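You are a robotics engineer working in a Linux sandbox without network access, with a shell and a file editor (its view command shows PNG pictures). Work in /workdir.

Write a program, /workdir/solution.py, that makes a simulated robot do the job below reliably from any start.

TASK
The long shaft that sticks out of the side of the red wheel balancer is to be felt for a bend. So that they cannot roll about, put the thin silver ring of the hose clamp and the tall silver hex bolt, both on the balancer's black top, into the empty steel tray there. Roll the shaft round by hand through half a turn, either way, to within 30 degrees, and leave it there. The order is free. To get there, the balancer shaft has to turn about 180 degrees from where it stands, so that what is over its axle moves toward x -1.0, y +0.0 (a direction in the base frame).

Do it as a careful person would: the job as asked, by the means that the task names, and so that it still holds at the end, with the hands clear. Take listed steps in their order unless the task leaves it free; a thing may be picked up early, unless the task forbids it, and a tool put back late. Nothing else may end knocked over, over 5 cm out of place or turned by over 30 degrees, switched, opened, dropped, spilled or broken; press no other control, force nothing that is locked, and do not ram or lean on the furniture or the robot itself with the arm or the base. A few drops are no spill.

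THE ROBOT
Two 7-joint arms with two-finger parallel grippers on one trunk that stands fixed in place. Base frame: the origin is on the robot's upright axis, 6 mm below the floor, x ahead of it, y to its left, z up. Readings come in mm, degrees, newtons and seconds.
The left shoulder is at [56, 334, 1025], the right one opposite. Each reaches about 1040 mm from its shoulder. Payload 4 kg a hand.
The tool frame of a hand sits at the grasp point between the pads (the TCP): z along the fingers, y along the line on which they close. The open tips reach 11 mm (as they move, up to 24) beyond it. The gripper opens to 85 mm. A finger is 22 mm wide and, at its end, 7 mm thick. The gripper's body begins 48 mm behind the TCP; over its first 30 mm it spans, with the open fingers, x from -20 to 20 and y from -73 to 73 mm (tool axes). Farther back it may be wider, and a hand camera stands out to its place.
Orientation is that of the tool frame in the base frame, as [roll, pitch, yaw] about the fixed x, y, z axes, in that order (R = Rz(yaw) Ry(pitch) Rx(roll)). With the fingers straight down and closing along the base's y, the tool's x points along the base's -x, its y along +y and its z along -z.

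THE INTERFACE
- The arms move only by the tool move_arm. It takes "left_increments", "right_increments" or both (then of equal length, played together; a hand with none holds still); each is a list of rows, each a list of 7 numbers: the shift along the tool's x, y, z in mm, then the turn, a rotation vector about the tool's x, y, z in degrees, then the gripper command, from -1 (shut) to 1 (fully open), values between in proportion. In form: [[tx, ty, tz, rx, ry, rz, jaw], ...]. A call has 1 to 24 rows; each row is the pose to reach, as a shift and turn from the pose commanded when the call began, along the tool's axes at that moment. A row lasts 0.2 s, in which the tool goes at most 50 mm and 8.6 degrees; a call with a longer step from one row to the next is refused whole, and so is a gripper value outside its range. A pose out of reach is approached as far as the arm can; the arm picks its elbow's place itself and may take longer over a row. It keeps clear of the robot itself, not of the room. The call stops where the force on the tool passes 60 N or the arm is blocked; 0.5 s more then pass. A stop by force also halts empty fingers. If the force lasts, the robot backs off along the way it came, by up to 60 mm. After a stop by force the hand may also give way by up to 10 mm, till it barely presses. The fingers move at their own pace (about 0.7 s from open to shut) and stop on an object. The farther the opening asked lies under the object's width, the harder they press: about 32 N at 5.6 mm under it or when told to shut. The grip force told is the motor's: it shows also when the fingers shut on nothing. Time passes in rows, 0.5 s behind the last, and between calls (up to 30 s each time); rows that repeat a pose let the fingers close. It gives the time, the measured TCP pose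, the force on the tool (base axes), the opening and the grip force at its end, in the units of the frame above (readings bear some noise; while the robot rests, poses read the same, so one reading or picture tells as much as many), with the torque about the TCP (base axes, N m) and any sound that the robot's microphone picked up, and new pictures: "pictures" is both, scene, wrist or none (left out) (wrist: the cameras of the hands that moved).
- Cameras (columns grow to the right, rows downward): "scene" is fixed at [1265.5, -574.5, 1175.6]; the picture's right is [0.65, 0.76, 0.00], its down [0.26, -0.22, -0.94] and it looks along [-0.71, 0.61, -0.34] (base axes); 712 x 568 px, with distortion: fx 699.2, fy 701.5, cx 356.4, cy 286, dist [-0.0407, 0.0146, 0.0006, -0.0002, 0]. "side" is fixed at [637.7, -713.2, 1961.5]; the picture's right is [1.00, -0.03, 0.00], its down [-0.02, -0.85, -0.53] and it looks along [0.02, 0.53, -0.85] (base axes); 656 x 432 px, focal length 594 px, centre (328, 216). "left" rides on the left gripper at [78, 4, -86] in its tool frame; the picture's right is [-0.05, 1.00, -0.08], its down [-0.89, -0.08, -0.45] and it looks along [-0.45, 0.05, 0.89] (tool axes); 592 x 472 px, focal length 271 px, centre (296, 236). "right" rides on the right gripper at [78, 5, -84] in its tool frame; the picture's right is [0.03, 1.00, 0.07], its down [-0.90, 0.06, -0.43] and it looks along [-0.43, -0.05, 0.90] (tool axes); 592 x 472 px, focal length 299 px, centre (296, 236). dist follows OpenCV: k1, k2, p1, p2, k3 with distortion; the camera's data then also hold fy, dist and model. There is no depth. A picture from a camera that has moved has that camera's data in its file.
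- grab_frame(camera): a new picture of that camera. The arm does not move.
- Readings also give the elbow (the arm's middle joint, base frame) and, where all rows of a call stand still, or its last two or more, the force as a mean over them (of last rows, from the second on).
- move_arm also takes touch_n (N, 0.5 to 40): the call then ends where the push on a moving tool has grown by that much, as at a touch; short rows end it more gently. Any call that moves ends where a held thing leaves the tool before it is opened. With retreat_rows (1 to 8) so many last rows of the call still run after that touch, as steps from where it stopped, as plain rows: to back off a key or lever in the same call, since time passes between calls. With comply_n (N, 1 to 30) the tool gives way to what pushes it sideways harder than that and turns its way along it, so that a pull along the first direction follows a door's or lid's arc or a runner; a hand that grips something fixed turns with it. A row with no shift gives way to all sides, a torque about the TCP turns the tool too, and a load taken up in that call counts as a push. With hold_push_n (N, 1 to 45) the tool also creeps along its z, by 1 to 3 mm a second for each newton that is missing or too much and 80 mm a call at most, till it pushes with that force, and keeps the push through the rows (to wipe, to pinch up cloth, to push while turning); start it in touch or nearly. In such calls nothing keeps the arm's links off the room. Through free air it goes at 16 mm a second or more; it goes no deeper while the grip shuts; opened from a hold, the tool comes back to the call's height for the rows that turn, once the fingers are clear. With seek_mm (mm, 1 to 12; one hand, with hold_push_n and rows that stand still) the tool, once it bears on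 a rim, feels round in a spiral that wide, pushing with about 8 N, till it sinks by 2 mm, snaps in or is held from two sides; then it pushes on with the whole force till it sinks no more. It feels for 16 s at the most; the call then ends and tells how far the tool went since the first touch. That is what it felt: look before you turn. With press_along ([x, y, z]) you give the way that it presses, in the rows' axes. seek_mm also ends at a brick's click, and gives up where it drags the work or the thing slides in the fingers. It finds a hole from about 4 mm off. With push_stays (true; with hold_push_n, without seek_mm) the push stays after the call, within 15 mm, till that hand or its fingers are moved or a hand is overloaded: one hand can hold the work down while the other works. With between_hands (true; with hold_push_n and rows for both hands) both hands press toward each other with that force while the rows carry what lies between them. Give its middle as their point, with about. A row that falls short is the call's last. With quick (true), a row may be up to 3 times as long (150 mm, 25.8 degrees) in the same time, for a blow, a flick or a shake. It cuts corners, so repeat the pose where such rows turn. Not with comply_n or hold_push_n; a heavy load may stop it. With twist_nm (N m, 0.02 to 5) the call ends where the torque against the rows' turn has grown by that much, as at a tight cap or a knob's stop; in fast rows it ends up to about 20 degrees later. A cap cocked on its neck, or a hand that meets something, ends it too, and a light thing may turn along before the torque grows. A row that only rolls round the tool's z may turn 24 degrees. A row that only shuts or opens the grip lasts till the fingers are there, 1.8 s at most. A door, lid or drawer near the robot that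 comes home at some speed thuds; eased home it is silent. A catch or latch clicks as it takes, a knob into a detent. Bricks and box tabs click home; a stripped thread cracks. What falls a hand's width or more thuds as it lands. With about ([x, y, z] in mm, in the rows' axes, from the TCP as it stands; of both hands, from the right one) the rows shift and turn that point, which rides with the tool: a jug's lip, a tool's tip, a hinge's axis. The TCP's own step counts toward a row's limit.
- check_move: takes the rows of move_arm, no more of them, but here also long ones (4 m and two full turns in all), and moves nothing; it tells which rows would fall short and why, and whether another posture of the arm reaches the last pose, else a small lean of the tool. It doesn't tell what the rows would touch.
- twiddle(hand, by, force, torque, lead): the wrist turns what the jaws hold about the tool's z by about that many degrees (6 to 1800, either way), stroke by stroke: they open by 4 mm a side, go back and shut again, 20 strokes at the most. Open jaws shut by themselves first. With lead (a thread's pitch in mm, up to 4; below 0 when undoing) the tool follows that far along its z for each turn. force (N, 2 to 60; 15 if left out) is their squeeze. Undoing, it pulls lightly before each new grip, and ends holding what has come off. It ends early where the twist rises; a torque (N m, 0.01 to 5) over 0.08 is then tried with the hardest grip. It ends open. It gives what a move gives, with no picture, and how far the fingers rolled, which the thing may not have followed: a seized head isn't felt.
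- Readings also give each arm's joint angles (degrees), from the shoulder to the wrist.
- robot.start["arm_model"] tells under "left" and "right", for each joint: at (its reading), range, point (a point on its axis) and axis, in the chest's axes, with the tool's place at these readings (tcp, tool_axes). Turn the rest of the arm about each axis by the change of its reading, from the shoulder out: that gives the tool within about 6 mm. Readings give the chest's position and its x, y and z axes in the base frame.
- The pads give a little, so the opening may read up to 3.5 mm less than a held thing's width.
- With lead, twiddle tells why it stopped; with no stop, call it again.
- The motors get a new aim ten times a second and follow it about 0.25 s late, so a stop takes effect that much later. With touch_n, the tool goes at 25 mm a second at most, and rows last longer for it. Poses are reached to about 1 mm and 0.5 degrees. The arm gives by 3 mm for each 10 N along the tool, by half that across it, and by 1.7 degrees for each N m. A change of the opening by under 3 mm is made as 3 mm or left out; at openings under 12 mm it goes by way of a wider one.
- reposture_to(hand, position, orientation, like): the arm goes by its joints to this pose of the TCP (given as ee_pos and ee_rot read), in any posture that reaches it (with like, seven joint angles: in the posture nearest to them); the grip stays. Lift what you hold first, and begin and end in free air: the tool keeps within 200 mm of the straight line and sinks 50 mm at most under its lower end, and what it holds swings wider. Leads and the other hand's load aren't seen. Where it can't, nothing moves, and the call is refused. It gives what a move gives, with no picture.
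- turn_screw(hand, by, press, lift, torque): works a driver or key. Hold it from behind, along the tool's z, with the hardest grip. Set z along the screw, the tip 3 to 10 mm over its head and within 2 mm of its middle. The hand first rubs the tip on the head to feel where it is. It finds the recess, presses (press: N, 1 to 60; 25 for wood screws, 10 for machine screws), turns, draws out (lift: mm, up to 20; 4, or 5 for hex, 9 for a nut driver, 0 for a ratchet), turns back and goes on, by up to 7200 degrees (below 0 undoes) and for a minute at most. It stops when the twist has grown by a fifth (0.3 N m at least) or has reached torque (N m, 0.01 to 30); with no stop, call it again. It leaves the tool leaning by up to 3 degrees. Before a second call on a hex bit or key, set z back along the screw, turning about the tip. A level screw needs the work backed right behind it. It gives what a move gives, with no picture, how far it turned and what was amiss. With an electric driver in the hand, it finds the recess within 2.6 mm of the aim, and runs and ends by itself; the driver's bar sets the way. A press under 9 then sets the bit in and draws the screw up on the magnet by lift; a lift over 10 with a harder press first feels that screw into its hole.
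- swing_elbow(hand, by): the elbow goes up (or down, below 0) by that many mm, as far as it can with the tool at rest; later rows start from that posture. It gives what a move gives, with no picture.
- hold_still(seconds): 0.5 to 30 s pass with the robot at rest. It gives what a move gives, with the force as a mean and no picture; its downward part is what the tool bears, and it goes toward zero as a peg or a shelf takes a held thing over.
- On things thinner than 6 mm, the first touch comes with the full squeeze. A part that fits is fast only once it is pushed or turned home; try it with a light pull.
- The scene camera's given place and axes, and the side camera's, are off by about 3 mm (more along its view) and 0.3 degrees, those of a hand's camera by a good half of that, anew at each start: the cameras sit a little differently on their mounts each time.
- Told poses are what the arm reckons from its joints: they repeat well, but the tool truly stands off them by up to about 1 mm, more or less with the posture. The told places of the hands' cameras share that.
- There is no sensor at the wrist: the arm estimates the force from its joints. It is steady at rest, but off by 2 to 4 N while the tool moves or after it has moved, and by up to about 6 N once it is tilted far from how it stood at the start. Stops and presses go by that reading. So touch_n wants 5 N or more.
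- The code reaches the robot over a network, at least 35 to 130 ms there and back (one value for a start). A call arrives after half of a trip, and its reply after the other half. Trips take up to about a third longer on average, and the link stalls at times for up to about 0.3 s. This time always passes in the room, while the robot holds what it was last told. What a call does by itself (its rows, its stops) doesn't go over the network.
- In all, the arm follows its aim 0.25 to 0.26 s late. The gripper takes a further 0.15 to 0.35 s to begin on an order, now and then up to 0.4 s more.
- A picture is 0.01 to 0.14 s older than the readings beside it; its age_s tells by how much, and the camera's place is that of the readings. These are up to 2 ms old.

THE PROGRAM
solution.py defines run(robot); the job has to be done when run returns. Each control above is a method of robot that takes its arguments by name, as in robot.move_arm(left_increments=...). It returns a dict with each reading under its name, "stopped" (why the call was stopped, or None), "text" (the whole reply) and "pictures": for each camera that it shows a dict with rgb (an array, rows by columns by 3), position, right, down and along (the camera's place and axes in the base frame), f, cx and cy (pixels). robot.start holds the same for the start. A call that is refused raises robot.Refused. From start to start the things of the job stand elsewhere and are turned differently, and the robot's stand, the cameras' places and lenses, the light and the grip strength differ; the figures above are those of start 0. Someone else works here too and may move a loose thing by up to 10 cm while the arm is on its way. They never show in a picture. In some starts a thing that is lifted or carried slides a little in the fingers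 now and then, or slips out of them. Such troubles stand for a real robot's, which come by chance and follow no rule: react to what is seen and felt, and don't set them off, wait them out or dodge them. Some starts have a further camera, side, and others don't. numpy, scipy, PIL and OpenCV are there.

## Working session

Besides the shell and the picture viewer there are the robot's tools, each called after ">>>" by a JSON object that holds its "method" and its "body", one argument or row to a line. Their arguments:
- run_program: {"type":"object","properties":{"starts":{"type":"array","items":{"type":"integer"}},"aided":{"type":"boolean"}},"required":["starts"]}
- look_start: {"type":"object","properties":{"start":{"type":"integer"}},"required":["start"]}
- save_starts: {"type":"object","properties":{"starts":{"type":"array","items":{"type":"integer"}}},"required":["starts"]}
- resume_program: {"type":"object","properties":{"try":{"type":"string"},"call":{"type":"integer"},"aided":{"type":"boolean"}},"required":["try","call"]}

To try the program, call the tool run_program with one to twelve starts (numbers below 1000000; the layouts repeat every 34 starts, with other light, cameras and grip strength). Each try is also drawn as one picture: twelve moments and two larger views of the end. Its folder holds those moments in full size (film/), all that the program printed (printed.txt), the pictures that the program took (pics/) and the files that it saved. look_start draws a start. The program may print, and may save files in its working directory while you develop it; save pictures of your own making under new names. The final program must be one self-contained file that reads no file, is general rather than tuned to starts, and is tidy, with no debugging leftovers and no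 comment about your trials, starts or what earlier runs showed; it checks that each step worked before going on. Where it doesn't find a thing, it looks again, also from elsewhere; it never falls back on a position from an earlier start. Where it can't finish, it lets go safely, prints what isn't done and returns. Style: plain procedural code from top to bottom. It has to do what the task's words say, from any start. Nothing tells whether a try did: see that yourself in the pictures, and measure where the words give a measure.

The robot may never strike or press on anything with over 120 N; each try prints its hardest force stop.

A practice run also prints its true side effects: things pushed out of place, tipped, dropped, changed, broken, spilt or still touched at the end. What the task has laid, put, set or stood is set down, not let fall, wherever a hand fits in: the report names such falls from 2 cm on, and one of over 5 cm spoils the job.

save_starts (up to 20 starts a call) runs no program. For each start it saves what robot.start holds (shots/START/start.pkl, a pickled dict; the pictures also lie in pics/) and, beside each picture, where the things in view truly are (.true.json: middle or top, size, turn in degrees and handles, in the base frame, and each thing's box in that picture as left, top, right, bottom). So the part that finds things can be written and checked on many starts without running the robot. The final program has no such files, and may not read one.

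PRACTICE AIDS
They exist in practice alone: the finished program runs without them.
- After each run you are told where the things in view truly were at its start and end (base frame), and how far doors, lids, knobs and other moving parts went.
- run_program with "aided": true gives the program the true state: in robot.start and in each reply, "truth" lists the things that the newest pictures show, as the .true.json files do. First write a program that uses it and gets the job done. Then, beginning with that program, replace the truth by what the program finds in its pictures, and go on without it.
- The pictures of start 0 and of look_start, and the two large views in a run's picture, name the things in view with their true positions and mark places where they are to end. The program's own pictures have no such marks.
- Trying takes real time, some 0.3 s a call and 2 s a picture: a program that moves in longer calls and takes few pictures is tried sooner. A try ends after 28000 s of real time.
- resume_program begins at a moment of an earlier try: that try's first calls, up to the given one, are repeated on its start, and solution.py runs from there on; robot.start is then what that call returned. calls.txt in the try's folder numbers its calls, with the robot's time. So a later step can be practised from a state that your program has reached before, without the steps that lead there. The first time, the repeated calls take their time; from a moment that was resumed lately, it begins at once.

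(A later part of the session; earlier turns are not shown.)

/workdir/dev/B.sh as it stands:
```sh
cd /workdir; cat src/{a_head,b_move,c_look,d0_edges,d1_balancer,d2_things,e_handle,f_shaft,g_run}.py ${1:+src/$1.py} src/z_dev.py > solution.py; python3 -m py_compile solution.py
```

```bash
cd /workdir && cat src/f_shaft.py src/d2_things.py
```

```text
# ---------------------------------------------------------------- rolling the shaft

def look_at_flange(job, hand, x=30):
    return look_at(job, hand, vectors(0, -20, SHAFT_Z), vectors(x, -195, 130))


def shaft_pose(shaft, tilt, lean, back=-5.0):
    """The tool pose on the shaft, or this far back from it, with the wrist leaning to the front."""
    axes = turn("y", -lean) @ tool_axes(-90, tilt)
    return shaft.place + (0, SHAFT_GRIP_Y, SHAFT_Z) - back * axes[:, 2], axes


def plan_strokes(job, shaft):
    """The hand, its tilt along the shaft and its first lean that keep the arm at ease all through a stroke."""
    options = []
    for hand, tilt, first in product(HANDS, range(-20, 36, 5), (0, 10, 20)):
        cost = max(awkwardness(job, hand, *shaft_pose(shaft, tilt, lean, back))
                   for lean, back in product(np.linspace(first, first + STROKE, 9), (-5, 50)))
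        options.append((cost + first / 6 - tilt / 30, hand, tilt, first))
    cost, hand, tilt, first = min(options)
    if cost == np.inf:
        raise Trouble("the shaft is out of reach")
    return hand, tilt, first


def stroke(job, shaft, angle):
    """Grip the shaft from above, roll its top toward the front by this angle, and let go."""
    hand, tilt, first = plan_strokes(job, shaft)
    begin = first + max(-angle, 0)
    job.opening[hand] = 60
    travel(job, hand, *shaft_pose(shaft, tilt, begin, 60))
    raise_elbow(job, hand)
    try:
        if follow(job, hand, between(tool_pose(job, hand), shaft_pose(shaft, tilt, begin), eased(12)), touch_n=10):
            raise Trouble("the fingers did not come down beside the shaft")
        set_opening(job, hand, 0)
        if abs(grip_width(job, hand) - 2 * SHAFT_RADIUS) > 6:
            raise Trouble("the shaft is not in the fingers")
        before = tool_pose(job, hand)[1]
        stopped = follow(job, hand, [shaft_pose(shaft, tilt, begin + share * angle) for share in eased(abs(angle) / 5)])
        swing = Rotation.from_matrix(tool_pose(job, hand)[1] @ before.T).as_rotvec(degrees=True)
        job.rolled -= SHAFT_FOLLOWS * swing[1]
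        if stopped:
            raise Trouble(f"the {hand} arm {stopped}")
    finally:
        set_opening(job, hand, 60)
        place, axes = tool_pose(job, hand)
        move(job, hand, place - 65 * axes[:, 2], axes, step=15)


def locate_shaft(job, hand):
    """Picture the shaft from the front and from the back. Returns it, and a picture of the marks on its flange."""
    for y, z in ((-120, 130), (-90, 170), (-150, 170)):
        with suppress(Trouble):
            withdraw(job, hand)
            views = [view for x in (-80, 70) for view in look_at(job, hand, vectors(0, y, SHAFT_Z), vectors(x, y, z))]
            flange_views = look_at_flange(job, hand)
            shaft = views and find_shaft(views + flange_views)
            if shaft:
                return shaft, flange_views
    raise Trouble("the shaft is not seen")


def check_roll(job, hand, shaft, first_views):
    """Correct the roll that the hand has felt by what the marks on the flange show."""
    for x in (30, -20):
        withdraw(job, hand)
        seen = measure_roll(shaft, first_views, look_at_flange(job, hand, x))
        withdraw(job, hand)
        if seen is not None:
            job.rolled += wrap(seen - job.rolled)
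            return
    print("The marks on the flange do not show clearly; the shaft's roll is reckoned from the hand's.")


def roll_shaft(job):
    """Roll the shaft stroke by stroke until the marks on its flange show half a turn."""
    hand = take_turn(job, plan_strokes(job, solid(SHAFT))[0])
    shaft, first_views = locate_shaft(job, hand)
    for _ in range(5):
        missing = (180 - job.rolled) / SHAFT_FOLLOWS
        count = int(np.ceil(abs(missing) / STROKE))
        try:
            for _ in range(count):
                stroke(job, shaft, missing / count)
        except Trouble as trouble:
            print(f"Looking again, since {trouble}.")
        check_roll(job, hand, shaft, first_views)
        if abs(job.rolled - 180) < 12:
            return
    raise Trouble(f"the shaft has turned by {job.rolled:.0f} degrees")


# ---------------------------------------------------------------- finding the things

def over_tray(tray, places):
    x, y, _ = np.abs((places - tray.place) @ turn("z", tray.yaw)).T
    return (x < tray.length / 2) & (y < tray.width / 2)


def in_tray(tray, thing):
    return bool(thing and thing.sure and over_tray(tray, thing.place))


def resting_places(tray, near, spacing, *more):
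    """Rows (x, y, z, more figures) on the top and on the tray's floor: everywhere, or just near a place."""
    x0, x1, y0, y1 = RIM_INSIDE[:4]
    rows = grid(np.arange(x0 + 8, x1 - 6, spacing), np.arange(y0 + 8, y1 - 6, spacing), [0], *more)
    rows = rows[(rows[:, 0] < HOUSING[0] - 6) | (rows[:, 1] < HOUSING[2] - 6)]
    if tray:
        rows[:, 2] = TRAY_FLOOR * over_tray(tray, rows[:, :3])
    return rows if near is None else rows[np.linalg.norm(rows[:, :3] - near, axis=1) < 120]


def tray_score(views, sigma):
    """A score for trays (x, y, height, yaw, length, width), by their upper rim."""
    def score(rows):
        x, y = rows[:, 4] / 2, rows[:, 5] / 2
        odd_size = np.abs(rows[:, [2, 4, 5]] / (TRAY_HEIGHT, TRAY_LENGTH, TRAY_WIDTH) - 1).max(axis=1) > 0.13
        return outline_score(views, posed(rectangle_edges(-x, x, -y, y, 0, 7), rows), sigma) - odd_size
    return score


def find_tray(views):
    rows = resting_places(None, None, 12, range(0, 180, 6), [TRAY_LENGTH], [TRAY_WIDTH])
    rows[:, 2] = TRAY_HEIGHT
    fits = []
    for row in distinct(best_rows(tray_score(views, 8), rows, 300), 20, 4):
        row = climb(tray_score(views, 3), row, (4, 4, 0, 1.5, 8, 8), 1)[1]
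        for side in range(4):
            outward = np.array([*level(row[3] + 90 * side) / 2, 0, 1 - side % 2, side % 2])
            row = best_rows(tray_score(views, 1), row + np.outer(np.arange(-30, 31), outward), 1)[0]
        fits.append(row)
    score, (x, y, height, yaw, length, width) = refine(tray_score(views, 1), fits, (1, 1, 1, 0.4, 2, 2))
    log('# tray', score, x, y, height, yaw, length, width)
    if score < 0.6:
        return None
    return SimpleNamespace(name=TRAY, place=vectors(x, y, 0), yaw=yaw, length=length, width=width, height=height)


def ring_score(views, sigma):
    """A score for rings (x, y, z, radius), by their upper edge."""
    def score(rows):
        outline = posed(circle_edges(rows[:, 3] - 1, RING_HEIGHT - 1, 20), rows * (1, 1, 1, 0))
        return outline_score(views, outline, sigma) - (np.abs(rows[:, 3] / RING_RADIUS - 1) > 0.2)
    return score


def find_ring(job, views, near):
    """The ring, or a guess at it. It shows less clearly against the tray's steel."""
    rows = best_rows(ring_score(views, 2), resting_places(job.tray, near, 4, [RING_RADIUS]), 300)
    score, (x, y, z, radius) = refine(ring_score(views, 1), distinct(rows, 12, 8), (1, 1, 1, 0.5))
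    log('# ring', score, x, y, z, radius)
    if score < 0.35:
        return None
    place = vectors(x, y, 0)
    sure = score > (0.47 if over_tray(job.tray, place) else 0.58)
    screw = rectangle_edges(radius + 1, radius + 7, -9, 9, RING_HEIGHT - 3, 5)
    yaw = best_rows(pose_score(views, screw, 1), grid([x], [y], [z], range(0, 360, 3)), 1)[0, 3]
    return SimpleNamespace(name=RING, place=place, yaw=yaw, upright=False, radius=radius, sure=sure)


def arc_outline(feet, axles, station, radius, spans):
    """The outlines of a circle round each bolt's axle, as far as it shows.

    That is by the first span to either side where the bolt points toward the eye, else by the second.
    """
    def outline(eye):
        side = unit(np.cross(axles, eye - feet))[:, None]
        front = np.cross(side, axles[:, None])
        span = np.where(((eye - feet) * axles).sum(axis=1) > station, *spans)
        angles = np.radians(np.linspace(-span, span, 8, axis=1))[..., None]
        return ((feet + station * axles)[:, None] + radius * (np.cos(angles) * front + np.sin(angles) * side),
                np.cos(angles) * side - np.sin(angles) * front)
    return outline


def bolt_outlines(rows, upright):
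    """For bolts (x, y, z, yaw): their sides, the head's two faces, the tip, a strip on the shank and one beside it."""
    axles = np.zeros((len(rows), 3)) + UP if upright else level(rows[:, 3]) - 0.08 * UP
    feet = rows[:, :3] if upright else rows[:, :3] + 8 * UP - BOLT_LENGTH / 2 * axles
    return [rod_outline(feet + 16 * axles, feet + 52 * axles, BOLT_RADIUS - 0.5, 4),
            arc_outline(feet, axles, 0.5, HEAD_RADIUS, (60, 155)),
            arc_outline(feet, axles, HEAD_HEIGHT - 0.5, HEAD_RADIUS, (110, 70)),
            arc_outline(feet, axles, BOLT_LENGTH, BOLT_RADIUS - 0.7, (155, 60)),
            rod_outline(feet + 4 * axles, feet + 54 * axles, 2, 8),
            rod_outline(feet + 18 * axles, feet + BOLT_LENGTH * axles, BOLT_RADIUS + 8, 8)]


def bolt_likeness(views, rows, sigma, upright):
    """High where all of a bolt's outline shows, with many edges on the shank and few beside it."""
    *outlines, on, beside = bolt_outlines(rows, upright)
    likeness = 0.4 * busyness(views, on) - 0.7 * busyness(views, beside)
    for weight, outline in zip((0.35, 0.2, 0.1, 0.35), outlines):
        match, seen = np.stack([edge_match(view, *outline(view.eye), sigma) for view in views], axis=1).mean(axis=-1)
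        likeness += weight * np.sqrt(np.maximum(match * seen, 0)).sum(axis=0) / np.maximum(seen.sum(axis=0), 1.5)
    return likeness


def bolt_score(job, views, sigma, upright):
    """A score for bolts that stand on their heads, or that have fallen.

    Wheel weights look much like a fallen bolt, but they were there in the first pictures too.
    """
    def score(rows):
        before = 0 if upright else bolt_likeness(job.first_views, rows, sigma, upright)
        return bolt_likeness(views, rows, sigma, upright) - 0.6 * np.maximum(before, 0)
    return score


def fallen_poses(job, views, near):
    """Rows (x, y, z, yaw) at the places that have gained most edges since the first pictures."""
    def gain(rows):
        spots = posed(circle_edges(1, 8, 2), rows)
        return busyness(views, spots) - 0.5 * busyness(job.first_views, spots)

    rows = resting_places(job.tray, near, 4, [0])
    if job.things.get(RING):
        rows = rows[np.linalg.norm(rows[:, :3] - job.things[RING].place, axis=1) > 28]
    return (best_rows(gain, rows, 400)[:, None] + grid([0], [0], [0], range(0, 360, 15))).reshape(-1, 4)


def find_bolt(job, views, near):
    """The bolt, or a guess at it. From afar, places where a close look has shown none come last."""
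    fits = []
    for upright in (True, False):
        rows = resting_places(job.tray, near, 4, [0]) if upright else fallen_poses(job, views, near)
        for row in distinct(best_rows(bolt_score(job, views, 2, upright), rows, 300), 16, 8):
            score, row = climb(bolt_score(job, views, 1, upright), row, (1, 1, 0, 0 if upright else 3), 1)
            misses = sum(np.linalg.norm(row[:3] - place) < 20 for place in job.bad_guesses if near is None)
            fits.append((score - 0.12 * misses, row, upright))
        if best_of(fits)[0] > 0.66:
            break
    score, row, upright = best_of(fits)
    log('# bolt', score, row, upright)
    if score < 0.3:
        return None
    return SimpleNamespace(name=BOLT, place=row[:3] * (1, 1, 0), yaw=row[3], upright=upright, sure=score > 0.58)


def find_thing(job, views, name, near=None):
    return (find_ring if name == RING else find_bolt)(job, views, near)


def has_moved(view, thing):
    """Whether the picture shows the place of a thing, or of the tray, without it."""
    poses = grid(*[np.arange(-3, 4)] * 2, [0], [0]) + [*thing.place, thing.yaw]
    if thing.name == RING:
        outlines = [posed(circle_edges(thing.radius - 1, RING_HEIGHT - 1, 20), poses)]
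    elif thing.name == BOLT:
        outlines = bolt_outlines(poses, thing.upright)[:4]
    else:
        x, y = thing.length / 2, thing.width / 2
        outlines = [posed(rectangle_edges(-x, x, -y, y, thing.height, 20), poses)]
    shown = np.mean([visible(view, outline(view.eye)[0]).mean() for outline in outlines])
    score = np.mean([outline_score([view], outline, 1.5, 0.2) for outline in outlines], axis=0).max()
    log('# moved?', thing.name, shown, score)
    return shown > 0.25 and score < {BOLT: 0.18, RING: 0.45, TRAY: 0.38}[thing.name]


def clutter(views, points, thing):
    """A cost for points near the top that come onto something bright, other than the thing itself."""
    points = points * (1, 1, 0) + 6 * UP
    own = solid(thing_box(thing), thing.place, thing.yaw)
    brightness = np.array([np.where(visible(view, points) > 0.5, sample(view.bright, project(view, points)), np.inf)
                           for view in views]).min(axis=0)
    brightest = brightness[np.isfinite(brightness) & (distances(points, own) > 3)].max(initial=0)
    return 25 * np.clip(brightest - 0.25, 0, 0.4)


# ---------------------------------------------------------------- finding the shaft

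def find_shaft(views):
    """The shaft as a solid, moved by the little that makes it fit close pictures."""
    def score(poses):
        sides = rod_outline(*(poses[:, :3] + (0, y, SHAFT_Z) for y in (-45, SHAFT[2] + 12)), SHAFT_RADIUS, 16)
        return (2 * outline_score(views, sides, 1.5) + pose_score(views, flange_edges(), 1.5)(poses)) / 3

    shifts = np.arange(-8, 9)
    fit, pose = refine(score, best_rows(score, grid(shifts, [-3, 0, 3], shifts, [0]), 1), (0.5, 1, 0.5, 0))
    log('# shaft', fit, pose)
    return solid(SHAFT, pose[:3]) if fit > 0.25 else None


def flange_marks(view, middle):
    """The marks on the flange's face, unrolled: a row for each radius, a column for each half degree."""
    radii, angles = np.meshgrid(np.arange(50, 82), np.radians(np.arange(0, 360, 0.5)), indexing="ij")
    outward = vectors(-np.sin(angles), 0, np.cos(angles))
    pixels = project(view, middle + radii[..., None] * outward)
    past_shaft = outward @ unit((view.eye - middle) * (1, 0, 1)) > -0.92
    return texture(sample(view.shade, pixels)) * sample(view.clear, pixels) * past_shaft


def measure_roll(shaft, first_views, views):
    """By how much the marks on the flange have turned between the pictures; None if no angle matches clearly."""
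    irregular = (np.arange(361) + 3) % FLANGE_RIBS > 6
    middles = shaft.place + grid(np.arange(-2, 3, 0.5), np.arange(-5, 4, 0.7), [SHAFT_Z])
    fits = [(0, 0)]
    for first, view, middle in product(first_views, views, middles):
        before, now = (np.fft.rfft(flange_marks(each, middle)) for each in (first, view))
        match = np.fft.irfft((now * before.conj()).sum(axis=0) * irregular)
        fits.append((match.max() / (match.std() + 1e-9), match.argmax() / 2))
    distinctness, angle = best_of(fits)
    log('# roll', distinctness, angle)
    return angle if distinctness > 6.5 else None
```

```bash
cd /workdir && cat src/d0_edges.py src/d1_balancer.py; cat dev/E.sh; ls runs | tail -20
```

```text
# ---------------------------------------------------------------- reading pictures

def project(view, points):
    """Pixels of the points; those behind the camera or far off its view come out as -1000."""
    local = (points - view.eye) @ view.axes
    x, y = np.moveaxis(local[..., :2] / np.maximum(local[..., 2:], 1e-3), -1, 0)
    k1, k2, p1, p2, k3 = view.distortion
    r2 = np.minimum(x * x + y * y, 9.0)
    gain = 1 + r2 * (k1 + r2 * (k2 + r2 * k3))
    bent = np.stack([x * gain + 2 * p1 * x * y + p2 * (r2 + 2 * x * x),
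                     y * gain + 2 * p2 * x * y + p1 * (r2 + 2 * y * y)], axis=-1)
    return np.where((r2 < view.widest)[..., None], bent * view.focal + view.centre, -1000.0)


def sample(image, pixels):
    """The image's values at the pixels; 0 outside it."""
    flat = pixels.reshape(-1, 2).astype(np.float32)
    padded = np.pad(flat, ((0, 512 - len(flat) % 512), (0, 0))).reshape(-1, 512, 2)
    values = cv2.remap(image, padded, None, cv2.INTER_LINEAR)
    return values.reshape(-1, *image.shape[2:])[:len(flat)].reshape(pixels.shape[:-1] + image.shape[2:])


def blur(image, sigma):
    return cv2.GaussianBlur(image, (0, 0), sigma)


def edge_field(shade):
    """Each pixel's edge direction as a doubled angle; its length nears 1 for any clear edge."""
    gx, gy = (cv2.Scharr(shade, cv2.CV_32F, *order) / 32 for order in ((1, 0), (0, 1)))
    power = gx * gx + gy * gy
    grain = max(12 * np.median(power), 0.02 ** 2)
    return np.dstack([gy * gy - gx * gx, -2 * gx * gy]) / (power + grain)[..., None]


def texture(shade):
    """The fine marks in a picture, brought to an even contrast."""
    marks = shade - blur(shade, 3)
    return marks / np.sqrt(blur(marks * marks, 6) + 1e-4)


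def bare_view(picture, origin, axes):
    """A picture with its camera's data in the given frame."""
    grey, distortion = np.float32(picture["rgb"]).mean(axis=2), picture.get("dist")
    shade = np.log(blur(grey, 0.7) + 25)
    backdrop = np.log(cv2.medianBlur(grey.astype(np.uint8), 61) + np.float32(25))
    edges = edge_field(shade)
    return SimpleNamespace(
        eye=(picture["position"] - origin) @ axes,
        axes=axes.T @ np.column_stack([picture["right"], picture["down"], picture["along"]]),
        focal=np.array([picture["f"], picture.get("fy", picture["f"])]),
        centre=np.array([picture["cx"], picture["cy"]]) - 0.5,
        distortion=np.zeros(5) if distortion is None else distortion,
        widest=(0.6 * np.hypot(*shade.shape) / picture["f"]) ** 2,
        rgb=picture["rgb"], shade=shade, bright=blur(shade - backdrop, 1.5), edges=edges, blurred={},
        busy=blur(np.linalg.norm(edges, axis=2), 1.5), clear=np.ones_like(shade))


def make_view(job, camera, picture):
    """A picture in the job's frame, with the hands masked out."""
    view = bare_view(picture, job.origin, job.axes)
    view.eye += view.axes @ job.camera_error.get(camera, np.zeros(3))
    for hand in HANDS:
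        place, tool = tool_pose(job, hand)
        for box in hand_boxes(grip_width(job, hand))[:-4 if hand == camera else None]:
            local = (place + corners_of(box) @ tool.T - view.eye) @ view.axes
            if local[:, 2].max() > 20:
                pixels = local[:, :2] / np.maximum(local[:, 2:], 5) * view.focal + view.centre
                cv2.fillConvexPoly(view.clear, cv2.convexHull(pixels.astype(np.int32)), 0)
    view.clear = cv2.erode(view.clear, np.ones((13, 13), np.uint8))
    return view


def entry(eye, rays, box):
    """At how many times its length each ray from the eye enters the box; infinite if it misses."""
    first, second = (box[0::2] - eye) / (rays + 1e-9), (box[1::2] - eye) / (rays + 1e-9)
    enter, leave = np.minimum(first, second).max(axis=-1), np.maximum(first, second).min(axis=-1)
    return np.where((enter < leave) & (leave > 0), enter, np.inf)


def past_housing(view, points):
    return entry(view.eye, points - view.eye, (*LID[:4], 0, LID[4])) > 0.95


def visible(view, points):
    return sample(view.clear, project(view, points)) * past_housing(view, points)


def edge_match(view, points, tangents, sigma):
    """How well the picture's edges run along the tangents at the points, and how visible those are."""
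    if sigma not in view.blurred:
        view.blurred = {sigma: np.dstack([blur(view.edges, sigma) * view.clear[..., None], view.clear])}
    pixels = project(view, points)
    dx, dy = np.moveaxis(project(view, points + tangents) - pixels, -1, 0)
    a, b, seen = np.moveaxis(sample(view.blurred[sigma], pixels), -1, 0) * past_housing(view, points)
    return (a * (dx * dx - dy * dy) + b * 2 * dx * dy) / (dx * dx + dy * dy + 1e-9), seen


def outline_score(views, outline, sigma, least_views=1.0):
    """How well outlines follow the edges in the pictures that show them, from -1 to 1.

    The outline is a function of the eye that gives rows of points and their tangents.
    """
    matches = np.array([edge_match(view, *outline(view.eye), sigma) for view in views])
    match, seen = matches.sum(axis=(0, -1))
    return match / np.maximum(seen, least_views * matches.shape[-1])


def busyness(views, outline):
    """How dense edges of any direction are along the outlines, from 0 to 1."""
    total = seen = 0
    for view in views:
        points = outline(view.eye)[0]
        shown = visible(view, points)
        total += (sample(view.busy, project(view, points)) * shown).mean(axis=-1)
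        seen += shown.mean(axis=-1)
    return total / np.maximum(seen, 1.5)


def turned(points, yaws):
    """The points turned about the upright axis by each of the yaws."""
    return points[..., :1] * level(yaws)[:, None] + points[..., 1:2] * level(yaws + 90)[:, None] + points * UP


def posed(edges, poses):
    """The outlines of a body with these edges, at each of the poses (x, y, z, yaw)."""
    points, tangents = (turned(part, poses[:, 3]) for part in edges)
    return lambda eye: (poses[:, None, :3] + points, tangents)


def joined(parts):
    return [np.concatenate(column, axis=-2) for column in zip(*parts)]


def polygon_edges(corners, count):
    """Points and tangents along the sides of one polygon, or of several."""
    sides = np.roll(corners, -1, axis=-2) - corners
    points = corners[..., None, :] + (np.arange(count)[:, None] + 0.5) / count * sides[..., None, :]
    tangents = np.repeat(unit(sides), count, axis=-2)
    return points.reshape(tangents.shape), tangents


def rectangle_edges(x0, x1, y0, y1, z, count):
    return polygon_edges(np.stack([vectors(x, y, z) for x, y in ((x0, y0), (x1, y0), (x1, y1), (x0, y1))], -2), count)


def circle_edges(radius, z, count):
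    angles = np.arange(count) * 360 / count
    return np.multiply.outer(radius, level(angles)) + np.multiply.outer(z, [UP]), level(angles + 90)


def rod_outline(starts, ends, radius, count):
    """The outlines of round rods: their two sides, as seen from the eye."""
    axles = np.linspace(starts, ends, count, axis=1)

    def outline(eye):
        sides = radius * unit(np.cross(eye - starts, ends - starts))[:, None]
        return np.hstack([axles + sides, axles - sides]), unit(ends - starts)[:, None]
    return outline


# ---------------------------------------------------------------- searching

def grid(*ranges):
    return np.stack(np.meshgrid(*ranges, indexing="ij"), axis=-1).reshape(-1, len(ranges)).astype(float)


def best_rows(score, rows, count):
    """The rows of figures that a score rates highest. A score rates many rows at once."""
    scores = np.concatenate([score(part) for part in np.array_split(rows, len(rows) // 400 + 1)])
    return rows[np.argsort(-scores)[:count]]


def distinct(rows, gap, count):
    """The first rows that lie at least this gap apart."""
    kept = []
    while len(rows) and len(kept) < count:
        kept.append(rows[0])
        rows = rows[np.linalg.norm(rows - rows[0], axis=1) > gap]
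    return kept


def climb(score, start, steps, halvings=3):
    """Improve a row of figures by ever smaller steps. Returns its score and the row."""
    best = np.array(start, float)
    offsets = np.array(list(product(*((0, -step, step) if step else (0,) for step in steps))), float)
    for _ in range(40):
        scores = score(best + offsets)
        best = best + offsets[scores.argmax()]
        if scores.argmax() == 0:
            offsets, halvings = offsets / 2, halvings - 1
            if halvings < 0:
                break
    return scores.max(), best


def refine(score, rows, steps):
    """The best that a climb from any of these rows reaches."""
    return best_of(climb(score, row, steps, 1) for row in rows)


def best_of(options):
    return max(options, key=lambda option: option[0])


# ---------------------------------------------------------------- finding the balancer

def camera_error(job, hand):
    """How far the hand's camera sits off its told place, judged by where it sees the open pads."""
    view = bare_view(job.robot.grab_frame(camera=hand)["pictures"][hand], *tool_pose(job, hand))
    edges = joined([polygon_edges(face * (1, side, 1), 8) for face in OPEN_PAD_FACES for side in (-1, 1)])
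    shifts = np.arange(-7, 8)
    rough = best_rows(pose_score([view], edges, 2), grid(shifts, shifts, 1.5 * shifts, [0]), 1)[0]
    score, pose = climb(pose_score([view], edges, 1), rough, (0.5, 0.5, 0.5, 0), 2)
    return -pose[:3] @ view.axes if score > 0.35 else np.zeros(3)


def red_score(view, spacing):
    """A score for the balancer's poses: is the picture red where its body shows, and not elsewhere on it?"""
    red, green, _ = np.moveaxis(blur(np.float32(view.rgb), 1.5), -1, 0)
    redness = blur(np.clip(((red - green) / (red + green + 15) - 0.35) / 0.2, 0, 1), spacing / 3)
    pixels = grid(*(np.arange(spacing / 2, size, spacing) for size in redness.shape[::-1]))
    rays = vectors(*((pixels - view.centre) / view.focal).T, 1) @ view.axes.T
    is_red, clear = (sample(image, project(view, view.eye + 500 * rays)) for image in (redness, view.clear))

    def score(poses):
        eyes, local_rays = turned((view.eye - poses[:, :3])[:, None], -poses[:, 3]), turned(rays, -poses[:, 3])
        body = entry(eyes, local_rays, BODY)
        black = np.min([entry(eyes, local_rays, box) for box in BLACK_PARTS], axis=0)
        return (clear * ((body < black) * (2 * is_red - 1) - (black < body) * is_red)).mean(axis=1)
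    return score


def flange_edges():
    points, tangents = (part @ turn("x", 90) for part in circle_edges(FLANGE_RADIUS, 0, 24))
    return points + SHAFT_Z * UP, tangents


def balancer_edges(count):
    """The clear edges of the balancer: its rim, the housing's lid and the flange."""
    rim = [rectangle_edges(*np.add(RIM_INSIDE[:4], (-out, out, -out, out)), z, count) for out, z in RIM_PROFILE]
    return joined(rim + [rectangle_edges(*LID[:4], LID[5], 3 * count), flange_edges()])


def pose_score(views, edges, sigma):
    """A score for the poses (x, y, z, yaw) of a body with these edges."""
    return lambda poses: outline_score(views, posed(edges, poses), sigma)


def search_balancer(views):
    """The score and the pose of the balancer in the base frame: first by its red body, then by its edges."""
    rough, fine = ([red_score(view, spacing) for view in views] for spacing in (36, 18))
    edges = balancer_edges(10)

    def both(sigma):
        return lambda rows: pose_score(views, edges, sigma)(rows) + sum(score(rows) for score in fine)

    poses = grid(np.arange(0, 1001, 60), np.arange(-1100, 601, 60), [TOP_HEIGHT], np.arange(-72, 73, 12))
    poses = best_rows(lambda rows: sum(score(rows) for score in rough), poses, 300)
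    offsets = grid(np.arange(-22.5, 30, 15), np.arange(-22.5, 30, 15), [0], np.arange(-4.8, 6, 2.4))
    poses = best_rows(pose_score(views, balancer_edges(4), 6), (poses[:, None] + offsets).reshape(-1, 4), 600)
    fits = [climb(pose_score(views, edges, 3), pose, (6, 6, 4, 0.8), 2)[1] for pose in best_rows(both(6), poses, 8)]
    return climb(pose_score(views, edges, 1.5), best_rows(both(3), np.array(fits), 1)[0], (2, 2, 2, 0.25), 2)


def top_height(views):
    """The height at which the pictures agree on the marks in the top's paint."""
    points = grid(np.arange(*RIM_INSIDE[0:2], 2), np.arange(*RIM_INSIDE[2:4], 2), [0])
    textures = [texture(view.shade) * view.clear for view in views]

    def agreement(z):
        marks = np.array([sample(image, project(view, points + z * UP)) for view, image in zip(views, textures)])
        return (marks.sum(axis=0) ** 2).sum() - (marks ** 2).sum()
    return max(range(-20, 21), key=agreement)


def fit_balancer(views):
    """The score and the small pose change that make the balancer's edges fit close pictures best."""
    edges, z = balancer_edges(12), top_height(views)
    yaw = climb(pose_score(views, edges, 5), (0, 0, z, 0), (4, 4, 0, 0.5))[1][3]
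    middle = vectors(0, 490, 0)
    shifts = np.arange(-20, 21, 2)
    poses = grid(shifts, shifts, [z], [yaw]) + [*(middle - turn("z", yaw) @ middle), 0]
    return refine(pose_score(views, edges, 1), best_rows(pose_score(views, edges, 1.5), poses, 5), (1, 1, 0, 0.12))


def shift_frame(job, pose, views):
    """Move the job's frame to this pose, and the views with it."""
    axes = turn("z", pose[3])
    job.origin, job.axes = job.origin + job.axes @ pose[:3], job.axes @ axes
    for view in views:
        view.eye, view.axes = (view.eye - pose[:3]) @ axes, axes.T @ view.axes


def find_balancer(job):
    """Set the job's frame on the balancer, first from afar, then from above. Returns the pictures from above."""
    for hand in HANDS:
        park(job, hand)
        set_opening(job, hand, FULL_OPENING)
        job.camera_error[hand] = camera_error(job, hand)
    for heading, tilt in ((0, 10), (0, 35), (-35, 25), (35, 25)):
        job.origin, job.axes = np.zeros(3), np.eye(3)
        for hand in HANDS:
            park(job, hand, heading, tilt)
        score, pose = search_balancer([look(job, camera) for camera in (*HANDS, "scene")])
        log('# search', score, pose)
        if score < 0.22:
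            continue
        shift_frame(job, pose, [])
        with suppress(Trouble):
            views = survey(job, SURVEY_TARGETS)
            score, pose = fit_balancer(views)
            log('# fit', score, pose)
            if score > 0.33:
                shift_frame(job, pose, views)
                return views
    raise Trouble("the balancer is not seen")


bash /workdir/dev/L.sh $1 | sed -E 's/q \[.*elbY//; s/\(left hand\): the force on the tool.*/touch/' | grep -E "$2" | cut -c1-140
016_start186
016_start187
016_start188
016_start189
016_start190
016_start191
016_start192
016_start193
017_start194
017_start195
017_start196
017_start197
017_start198
017_start199
017_start200
017_start201
017_start202
017_start203
017_start208
017_start211
```

```bash
cd /workdir && bash dev/B.sh x_topple && wc -l solution.py
```

```text
1399 solution.py
```

>>> {"method": "run_program", "body": {
  "starts": [138,141,154,197,184,120],
  "aided": true
}}

```text
start 138: the program ran to its end; ended at 325 s after 148 calls; force stops 0; side effects: none; picture: runs/018_start138/film.png
truly, at the start (base frame, mm): hose clamp middle [605.0, -413.0, 770.0], turned -177.0 degrees; parts tray middle [453.0, -535.0, 782.0], turned 38.0 degrees; M12 x 50 hex bolt middle [784.0, -616.0, 793.0], turned 172.0 degrees; balancer shaft middle [208.0, -834.0, 677.0], turned to -0.0 degrees (shut 0.0, open 360.0); wheel weight middle [496.0, -343.0, 771.0], turned -31.0 degrees; pin punch middle [503.0, -698.0, 770.0], turned 13.0 degrees; wheel weight middle [554.0, -319.0, 770.0], turned -51.0 degrees; wheel weight middle [588.0, -292.0, 770.0], turned -37.0 degrees; wheel weight middle [623.0, -238.0, 770.0], turned -38.0 degrees
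truly, at the end (base frame, mm): hose clamp middle [493.0, -503.0, 774.0], turned -180.0 degrees; parts tray middle [453.0, -535.0, 782.0], turned 38.0 degrees; M12 x 50 hex bolt middle [421.0, -585.0, 776.0], turned 100.0 degrees; balancer shaft middle [208.0, -834.0, 677.0], turned to -0.0 degrees (shut 0.0, open 360.0); wheel weight middle [496.0, -343.0, 771.0], turned -31.0 degrees; wheel weight middle [554.0, -319.0, 770.0], turned -51.0 degrees; wheel weight middle [588.0, -292.0, 770.0], turned -37.0 degrees; wheel weight middle [623.0, -238.0, 770.0], turned -38.0 degrees
truly, parts that move: balancer shaft turns from 0 (shut) to 360 (open) degrees: -0 at the start, -0 to -0 on the way, -0 at the end; balancer calibrate button slides from 0 (shut) to 4 (open) mm: -0 at the start, -0 to -0 on the way, -0 at the end; balancer spin button slides from 0 (shut) to 4 (open) mm: -0 at the start, -0 to -0 on the way, -0 at the end; balancer mode switch turns from 0 (shut) to 90 (open) degrees: 0 at the start, 0 to 0 on the way, 0 at the end; balancer power switch turns from 0 (shut) to 90 (open) degrees: -0 at the start, -0 to -0 on the way, -0 at the end

start 141: the program ran to its end; ended at 414 s after 207 calls; force stops 0; side effects: none; picture: runs/018_start141/film.png
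truly, at the start (base frame, mm): hose clamp middle [862.0, 114.0, 763.0], turned -9.0 degrees; parts tray middle [646.0, 66.0, 774.0], turned 90.0 degrees; M12 x 50 hex bolt middle [961.0, 115.0, 786.0], turned -21.0 degrees; balancer shaft middle [664.0, -298.0, 670.0], turned to -0.0 degrees (shut 0.0, open 360.0); wheel weight middle [616.0, 271.0, 764.0], turned 0.0 degrees; wheel weight middle [636.0, 324.0, 763.0], turned -13.0 degrees; wheel weight middle [646.0, 370.0, 763.0], turned -1.0 degrees; wheel weight middle [647.0, 417.0, 764.0], turned -4.0 degrees
truly, at the end (base frame, mm): hose clamp middle [670.0, 8.0, 767.0], turned -26.0 degrees; parts tray middle [646.0, 66.0, 774.0], turned 90.0 degrees; M12 x 50 hex bolt middle [657.0, 123.0, 768.0], turned 93.0 degrees; balancer shaft middle [664.0, -298.0, 670.0], turned to -0.0 degrees (shut 0.0, open 360.0); wheel weight middle [616.0, 271.0, 764.0], turned 0.0 degrees; wheel weight middle [636.0, 324.0, 763.0], turned -13.0 degrees; wheel weight middle [646.0, 370.0, 763.0], turned -1.0 degrees; wheel weight middle [647.0, 417.0, 764.0], turned -4.0 degrees
truly, parts that move: balancer shaft turns from 0 (shut) to 360 (open) degrees: -0 at the start, -0 to -0 on the way, -0 at the end; balancer calibrate button slides from 0 (shut) to 4 (open) mm: -0 at the start, -0 to -0 on the way, -0 at the end; balancer spin button slides from 0 (shut) to 4 (open) mm: -0 at the start, -0 to -0 on the way, -0 at the end; balancer mode switch turns from 0 (shut) to 90 (open) degrees: 0 at the start, 0 to 0 on the way, 0 at the end
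Looking again, since the left arm stopped in row 9 (left hand): the held thing left the tool; the commanded pose is now the measured one.
Looking again, since the left arm stopped in row 5 (left hand): the held thing left the tool; the commanded pose is now the measured one.

start 154: the program ran to its end; ended at 98 s after 45 calls; force stops 0; side effects: none; picture: runs/018_start154/film.png
truly, at the start (base frame, mm): hose clamp middle [696.0, 346.0, 761.0], turned 137.0 degrees; parts tray middle [661.0, 71.0, 773.0], turned 100.0 degrees; M12 x 50 hex bolt middle [936.0, 108.0, 784.0], turned 69.0 degrees; balancer shaft middle [648.0, -388.0, 668.0], turned to -0.0 degrees (shut 0.0, open 360.0); wheel weight middle [613.0, 238.0, 762.0], turned 2.0 degrees; wheel weight middle [631.0, 291.0, 762.0], turned -17.0 degrees; wheel weight middle [622.0, 336.0, 762.0], turned 2.0 degrees
truly, at the end (base frame, mm): hose clamp middle [696.0, 346.0, 761.0], turned 137.0 degrees; parts tray middle [661.0, 71.0, 773.0], turned 100.0 degrees; M12 x 50 hex bolt middle [932.0, 129.0, 783.0], turned 63.0 degrees; balancer shaft middle [648.0, -388.0, 668.0], turned to -0.0 degrees (shut 0.0, open 360.0); wheel weight middle [622.0, 336.0, 762.0], turned 2.0 degrees; wheel weight middle [625.0, 385.0, 761.0], turned 0.0 degrees; wheel weight middle [631.0, 291.0, 762.0], turned -17.0 degrees; wheel weight middle [613.0, 238.0, 762.0], turned 2.0 degrees
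truly, parts that move: balancer shaft turns from 0 (shut) to 360 (open) degrees: -0 at the start, -0 to -0 on the way, -0 at the end; balancer calibrate button slides from 0 (shut) to 4 (open) mm: -0 at the start, -0 to -0 on the way, -0 at the end; balancer spin button slides from 0 (shut) to 4 (open) mm: -0 at the start, -0 to -0 on the way, -0 at the end; balancer mode switch turns from 0 (shut) to 90 (open) degrees: 0 at the start, 0 to 0 on the way, 0 at the end; balancer power switch turns from 0 (shut) to 90 (open) degrees: 0 at the start, 0 to 0 on the way, 0 at the end
Giving up, since the left arm stopped (left hand): the arm was blocked (hand on something outside); the commanded pose is now the measured one.
Not done: the hose clamp is not seen in the tray.
Not done: the bolt is not seen in the tray.
Not done: the shaft is not rolled through half a turn.

start 197: the program ran to its end; ended at 309 s after 142 calls; force stops 0; side effects: none; picture: runs/018_start197/film.png
truly, at the start (base frame, mm): hose clamp middle [678.0, 454.0, 771.0], turned 70.0 degrees; parts tray middle [652.0, 132.0, 783.0], turned 110.0 degrees; M12 x 50 hex bolt middle [954.0, 261.0, 794.0], turned 138.0 degrees; balancer shaft middle [714.0, -262.0, 678.0], turned to -0.0 degrees (shut 0.0, open 360.0); wheel weight middle [553.0, 333.0, 772.0], turned 1.0 degrees; wheel weight middle [536.0, 287.0, 772.0], turned 9.0 degrees; wheel weight middle [543.0, 389.0, 772.0], turned 5.0 degrees; wheel weight middle [537.0, 437.0, 772.0], turned 6.0 degrees; pin punch middle [817.0, 17.0, 771.0], turned 27.0 degrees
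truly, at the end (base frame, mm): hose clamp middle [648.0, 155.0, 775.0], turned 2.0 degrees; parts tray middle [652.0, 132.0, 783.0], turned 110.0 degrees; M12 x 50 hex bolt middle [690.0, 64.0, 777.0], turned 172.0 degrees; balancer shaft middle [714.0, -262.0, 678.0], turned to -0.0 degrees (shut 0.0, open 360.0); wheel weight middle [536.0, 287.0, 772.0], turned 9.0 degrees; wheel weight middle [553.0, 333.0, 772.0], turned 1.0 degrees; wheel weight middle [543.0, 389.0, 772.0], turned 5.0 degrees; wheel weight middle [537.0, 437.0, 772.0], turned 6.0 degrees
truly, parts that move: balancer shaft turns from 0 (shut) to 360 (open) degrees: -0 at the start, -0 to -0 on the way, -0 at the end; balancer calibrate button slides from 0 (shut) to 4 (open) mm: -0 at the start, -0 to -0 on the way, -0 at the end; balancer spin button slides from 0 (shut) to 4 (open) mm: -0 at the start, -0 to -0 on the way, -0 at the end; balancer mode switch turns from 0 (shut) to 90 (open) degrees: -0 at the start, -0 to -0 on the way, -0 at the end; balancer power switch turns from 0 (shut) to 90 (open) degrees: 0 at the start, 0 to 0 on the way, 0 at the end

start 184: the program ran to its end; ended at 436 s after 203 calls; force stops 0; side effects: parts tray was pushed out of place; picture: runs/018_start184/film.png
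truly, at the start (base frame, mm): hose clamp middle [730.0, 378.0, 775.0], turned -61.0 degrees; parts tray middle [716.0, 102.0, 786.0], turned 105.0 degrees; M12 x 50 hex bolt middle [864.0, 114.0, 798.0], turned -86.0 degrees; balancer shaft middle [664.0, -300.0, 682.0], turned to -0.0 degrees (shut 0.0, open 360.0); wheel weight middle [650.0, 265.0, 776.0], turned -1.0 degrees; wheel weight middle [647.0, 325.0, 776.0], turned -17.0 degrees
truly, at the end (base frame, mm): hose clamp middle [652.0, 23.0, 784.0], turned 6.0 degrees; parts tray middle [732.0, 30.0, 798.0], turned 163.0 degrees; M12 x 50 hex bolt middle [840.0, 57.0, 778.0], turned -62.0 degrees; balancer shaft middle [664.0, -300.0, 682.0], turned to -0.0 degrees (shut 0.0, open 360.0); wheel weight middle [647.0, 325.0, 776.0], turned -17.0 degrees; wheel weight middle [657.0, 365.0, 776.0], turned 0.0 degrees; wheel weight middle [650.0, 265.0, 776.0], turned -1.0 degrees; wheel weight middle [664.0, 423.0, 776.0], turned -3.0 degrees
truly, parts that move: balancer shaft turns from 0 (shut) to 360 (open) degrees: -0 at the start, -0 to -0 on the way, -0 at the end; balancer calibrate button slides from 0 (shut) to 4 (open) mm: -0 at the start, -0 to -0 on the way, -0 at the end; balancer mode switch turns from 0 (shut) to 90 (open) degrees: 0 at the start, 0 to 0 on the way, 0 at the end; balancer spin button slides from 0 (shut) to 4 (open) mm: -0 at the start, -0 to -0 on the way, -0 at the end; balancer power switch turns from 0 (shut) to 90 (open) degrees: -0 at the start, -0 to -0 on the way, -0 at the end
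Looking again, since the left arm stopped in row 8 (left hand): the held thing left the tool; the commanded pose is now the measured one.
Looking again, since the left arm stopped in row 8 (left hand): the arm was blocked; the commanded pose is now the measured one.
Looking again, since the bolt is not seen where it was expected.

start 120: the program ran to its end; ended at 435 s after 206 calls; force stops 0; side effects: none; picture: runs/018_start120/film.png
truly, at the start (base frame, mm): hose clamp middle [696.0, 346.0, 761.0], turned 137.0 degrees; parts tray middle [661.0, 71.0, 773.0], turned 100.0 degrees; M12 x 50 hex bolt middle [936.0, 108.0, 784.0], turned 69.0 degrees; balancer shaft middle [648.0, -388.0, 668.0], turned to -0.0 degrees (shut 0.0, open 360.0); wheel weight middle [613.0, 238.0, 762.0], turned 2.0 degrees; wheel weight middle [631.0, 291.0, 762.0], turned -17.0 degrees; wheel weight middle [622.0, 336.0, 762.0], turned 2.0 degrees; wheel weight middle [625.0, 385.0, 761.0], turned 0.0 degrees; pin punch middle [777.0, -96.0, 760.0], turned 46.0 degrees
truly, at the end (base frame, mm): hose clamp middle [670.0, 23.0, 765.0], turned 111.0 degrees; parts tray middle [661.0, 71.0, 773.0], turned 100.0 degrees; M12 x 50 hex bolt middle [702.0, 135.0, 767.0], turned -174.0 degrees; balancer shaft middle [648.0, -388.0, 668.0], turned to -0.0 degrees (shut 0.0, open 360.0); wheel weight middle [622.0, 336.0, 762.0], turned 2.0 degrees; wheel weight middle [625.0, 385.0, 761.0], turned 0.0 degrees; wheel weight middle [631.0, 291.0, 762.0], turned -17.0 degrees; wheel weight middle [613.0, 238.0, 762.0], turned 2.0 degrees
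truly, parts that move: balancer shaft turns from 0 (shut) to 360 (open) degrees: -0 at the start, -0 to -0 on the way, -0 at the end; balancer calibrate button slides from 0 (shut) to 4 (open) mm: -0 at the start, -0 to -0 on the way, -0 at the end; balancer mode switch turns from 0 (shut) to 90 (open) degrees: 0 at the start, 0 to 0 on the way, 0 at the end; balancer spin button slides from 0 (shut) to 4 (open) mm: -0 at the start, -0 to -0 on the way, -0 at the end; balancer power switch turns from 0 (shut) to 90 (open) degrees: 0 at the start, 0 to 0 on the way, 0 at the end
Looking again, since the hose clamp is not in the fingers.
Looking again, since the left arm stopped in row 9 (left hand): the held thing left the tool; the commanded pose is now the measured one.
Looking again, since the left arm stopped in row 18 (left hand): the held thing left the tool; the commanded pose is now the measured one.
```

```bash
cd /workdir; cat dev/L.sh; bash dev/E.sh 018_start154 . | tail -22; echo; bash dev/E.sh 018_start184 . | grep -v 'look_at' | sed -n 30,140p
```

```text
grep -v PIC /workdir/runs/$1/log.txt | sed -E 's/<put_things_away|<take_stock|<put_away|<roll_shaft|<survey|<look_closely//g; s/, / /g; s/look_at_shaft/LS/; s/carry_to_tray/carry/; s/\["stopped.*got"/[/; s/: the force on the tool changed.*got//' | grep -E '^[0-9]|^REF|^#'
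24 46.9 l move<travel<look_at<find_balancer [739.5 -58.2 948.8] F [-0.3 0.6 1.4] w 85.3 0.1  565  
# fit 0.5 [ 0.8  0.5 -5.  -0.1]
# tray 0.88 -20.41 446.76 35.0 104.05 236.0 165.0
# ring 0.85 -5.0 721.5 0.0 18.75
# bolt 0.92 [250. 505.   0.   0.] True
26 62.7 l move<travel<look_at [726.7 175.3 867.2] F [-2.4 -0.6 1.8] w 85.3 0.0  550  
28 65.5 l move<travel<look_at [846.1 71.7 860.4] F [-1.1 0.5 0.5] w 85.3 0.1  534  
30 68.0 l move<travel<look_at [819.7 36.5 861.2] F [-2.4 3.1 0.8] w 85.3 0.1  371  
31 69.8 l raise_elbow<look_at [819.7 36.6 861.6] F [-1.9 2.7 0.0] w 85.3 0.1  410  
33 74.0 l set_opening<pick_up [819.7 36.5 861.5] F [-2.0 2.7 -0.2] w 40.5 0.1  410  
34 75.7 l move<travel<pick_up [879.6 82.7 817.4] F [-2.6 2.1 -0.7] w 40.5 0.0  395  
# moved? bolt 1.0 0.5
36 80.4 l pick_up [928.5 104.1 792.7] F [-3.2 3.0 -0.4] w 40.5 0.1  441  
37 82.1 l set_opening<pick_up [928.8 103.8 792.7] F [-2.6 2.3 -0.4] w 11.2 36.7  441  
38 83.7 l set_opening [928.8 103.8 792.7] F [-2.6 2.7 -0.5] w 23.9 0.2  441  
39 84.7 l move [928.6 105.2 816.9] F [-3.2 3.0 -0.6] w 23.9 0.0  440  
40 85.8 l put_things_away [906.4 126.3 831.7] F [2.9 -11.4 -12.7] w 22.0 0.0  422  
41 87.5 l move<rise<withdraw [903.0 124.5 833.5] F [-2.2 0.3 -0.2] w 23.7 0.0  423 stopped in row 3 (left hand): the arm was blocked (hand o
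42 89.6 l park<park<withdraw [889.8 178.3 861.2] F [-1.1 7.7 4.5] w 25.6 0.0  491 stopped (left hand): the arm was blocked (hand on somethin
43 91.8 l move<rise<withdraw [839.9 162.9 946.5] F [-1.9 2.4 -1.1] w 85.3 0.2  486  
44 93.1 l move<rise<withdraw [841.0 182.4 955.6] F [-1.4 2.2 0.4] w 85.3 0.1  494  
45 97.7 l park<park<withdraw [439.5 335.8 1075.1] F [-0.7 0.8 0.4] w 85.3 0.0  672  

69 143.5 l move<pick_up [725.7 380.2 794.6] F [-2.2 0.2 -1.1] w 52.0 0.0  706  
70 144.4 l move<pick_up [725.3 381.7 793.1] F [-0.7 -0.6 0.0] w 52.0 0.1  704  
71 146.2 l set_opening<pick_up [725.3 381.7 793.2] F [-0.7 -0.7 0.1] w 36.8 23.6  704  
72 148.5 l move<carry [725.7 381.1 846.4] F [-1.1 -0.8 0.6] w 36.5 23.6  701  
73 152.4 l move<travel<carry [699.0 156.6 845.6] F [0.0 -1.1 -0.4] w 36.5 24.3  578  
# moved? tray 0.36868596 0.8
75 154.5 l lower_to_touch<carry [699.5 157.2 820.2] F [-0.6 1.1 0.3] w 36.5 24.0  578  
76 158.9 l lower_to_touch<carry [700.0 157.2 799.4] F [-2.3 -0.1 1.4] w 36.5 24.2  578 stopped in row 19 touch
77 160.5 l set_opening [699.9 157.1 799.4] F [-2.6 -0.2 0.8] w 52.5 0.0  578  
78 162.3 l move<rise [699.2 157.6 874.7] F [-0.9 -0.5 0.0] w 52.5 0.1  576  
79 164.1 l set_opening [698.9 157.4 874.6] F [-1.1 -0.7 0.0] w 85.2 0.1  576  
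# ring 0.73 6.5 446.5 2.0 19.0
# bolt 0.7545656 [163.5 374.5   0.  259.5] False
# grip bolt [156.3 374.4  26.4] 0.87 25 76 15.39 -8.35
92 183.7 l set_opening<pick_up [786.1 24.9 877.7] F [0.8 0.2 -1.2] w 76.5 0.0  514  
93 185.4 l move<travel<pick_up [846.3 74.3 856.1] F [-2.8 1.2 -1.4] w 76.5 0.0  485  
# moved? bolt 1.0 0.38
95 187.9 l lower_to_touch<pick_up [847.0 75.4 812.3] F [-0.7 -1.4 -1.1] w 76.5 0.0  484  
96 193.2 l lower_to_touch<pick_up [846.2 74.6 785.9] F [-1.5 -1.0 0.8] w 76.5 0.6  482 stopped in row 23 touch
97 194.8 l move<pick_up [846.2 75.2 797.0] F [1.0 0.9 -0.9] w 76.5 0.0  483  
98 195.8 l move<pick_up [846.6 74.4 795.1] F [-0.3 1.3 -2.6] w 76.5 0.1  483  
99 197.9 l set_opening<pick_up [846.8 74.2 794.9] F [-2.0 0.3 -2.4] w 59.5 23.5  483  
100 200.5 l move<carry [845.8 73.5 863.0] F [-0.3 0.3 -0.6] w 6.8 0.0  483 stopped in row 8 (left hand): the held thing left the tool; the c
101 201.7 l move<rise<put_back [846.0 73.0 886.2] F [-0.2 1.4 -0.8] w 0.0 19.3  482  
102 207.2 l lower_to_touch<put_back [846.7 74.0 838.8] F [-2.7 0.9 -0.8] w 0.0 19.6  483  
103 211.3 l lower_to_touch<put_back [847.2 73.2 813.7] F [-1.1 2.8 1.7] w 0.0 18.9  482 stopped in row 18 touch
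104 213.5 l set_opening [846.1 73.3 813.4] F [-1.6 0.4 -2.4] w 76.0 0.1  482  
105 215.1 l move<rise<withdraw [845.8 73.0 864.5] F [0.8 0.8 -1.5] w 76.0 0.1  481  
106 217.4 l move<rise<withdraw [839.8 74.2 970.0] F [-2.5 1.1 -1.5] w 85.2 0.1  473  
107 222.0 l park<park<withdraw [437.5 335.2 1074.6] F [-0.8 0.4 -1.0] w 85.2 0.1  586  
# tray 0.87 21.83 393.06 30.5 109.1 253.0 164.0
# ring 0.63 5.5 446.5 3.0 18.75
# bolt 0.6285357 [151.  348.5   0.  270. ] False
# bolt 0.66225505 [151.  348.5   0.  270. ] False
# grip bolt [143.8 346.4  25.5] -51.07 40 80 17.01 -8.13
130 271.7 l set_opening<pick_up [759.5 7.6 881.2] F [-1.5 1.8 -2.6] w 80.0 0.2  499  
131 274.1 l move<travel<pick_up [832.3 47.7 855.5] F [-3.4 0.5 -0.4] w 80.0 0.0  635  
# moved? bolt 1.0 0.35
133 276.6 l lower_to_touch<pick_up [832.5 47.2 810.3] F [-2.4 -1.3 -1.1] w 80.0 0.0  637  
134 281.6 l lower_to_touch<pick_up [833.1 47.7 789.1] F [-3.3 0.3 -0.5] w 80.5 0.8  637 stopped in row 22 touch
135 283.2 l move<pick_up [831.3 46.9 799.8] F [-1.1 -0.1 -1.4] w 80.0 0.0  636  
136 284.2 l move<pick_up [831.5 46.7 797.3] F [-1.4 1.0 -0.7] w 80.0 0.0  636  
137 290.2 l set_opening<pick_up [833.2 50.5 798.5] F [-2.2 1.0 0.5] w 17.2 23.5  638  
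138 292.9 l move<carry [831.4 44.3 872.6] F [-1.6 -1.9 -6.1] w 17.2 23.8  632  
139 293.9 l move<carry [832.1 47.5 874.1] F [-2.3 -2.7 -3.6] w 17.2 23.5  634  
140 296.8 l move<travel<carry [763.8 80.7 905.6] F [-1.0 1.3 -1.0] w 4.5 21.5  507 stopped in row 8 (left hand): the arm was blocked; the co
141 298.9 l set_opening [763.2 83.0 904.1] F [-1.2 -0.9 -0.3] w 80.8 0.0  510  
142 300.7 l move<rise<withdraw [763.5 82.5 969.9] F [-1.0 1.1 -1.7] w 85.2 0.1  525  
143 304.2 l park<park<withdraw [437.5 335.2 1075.2] F [-1.9 -0.6 -0.4] w 85.2 0.0  586  
# tray 0.69 44.9 321.63 39.5 166.5 250.0 167.0
# ring 0.66 -39.5 309.5 6.0 18.75
# bolt 0.43640262 [155.  235.    0.  235.5] False
# bolt 0.5601218 [120.5 219.5   4.  354. ] False
# bolt 0.3828365 [  0.  250.5   4.  168. ] False
168 363.7 r move<rise<withdraw [753.8 -162.7 969.8] F [0.0 1.1 -1.8] w 85.2 0.1  -29  
169 366.7 r park<park<withdraw [441.2 -336.2 1075.2] F [-0.4 0.6 -1.0] w 85.2 0.1  -95  
# tray 0.66 42.5 319.5 34.5 165.2 250.0 166.0
# ring 0.61 -40.0 309.0 5.0 18.5
# bolt 0.63 [-86. 293.   4.  87.] False
# tray 0.68 44.52 321.12 39.5 165.95 251.0 167.0
# ring 0.63 -40.0 309.0 5.5 18.75
# bolt 0.60692364 [-86. 293.   4.  87.] False
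202 432.9 l move<rise<withdraw [763.4 29.5 969.2] F [-1.7 0.1 0.4] w 85.2 0.1  517  
203 435.7 l park<park<withdraw [437.8 335.5 1074.1] F [-1.2 1.2 0.1] w 85.2 0.1  586  
```

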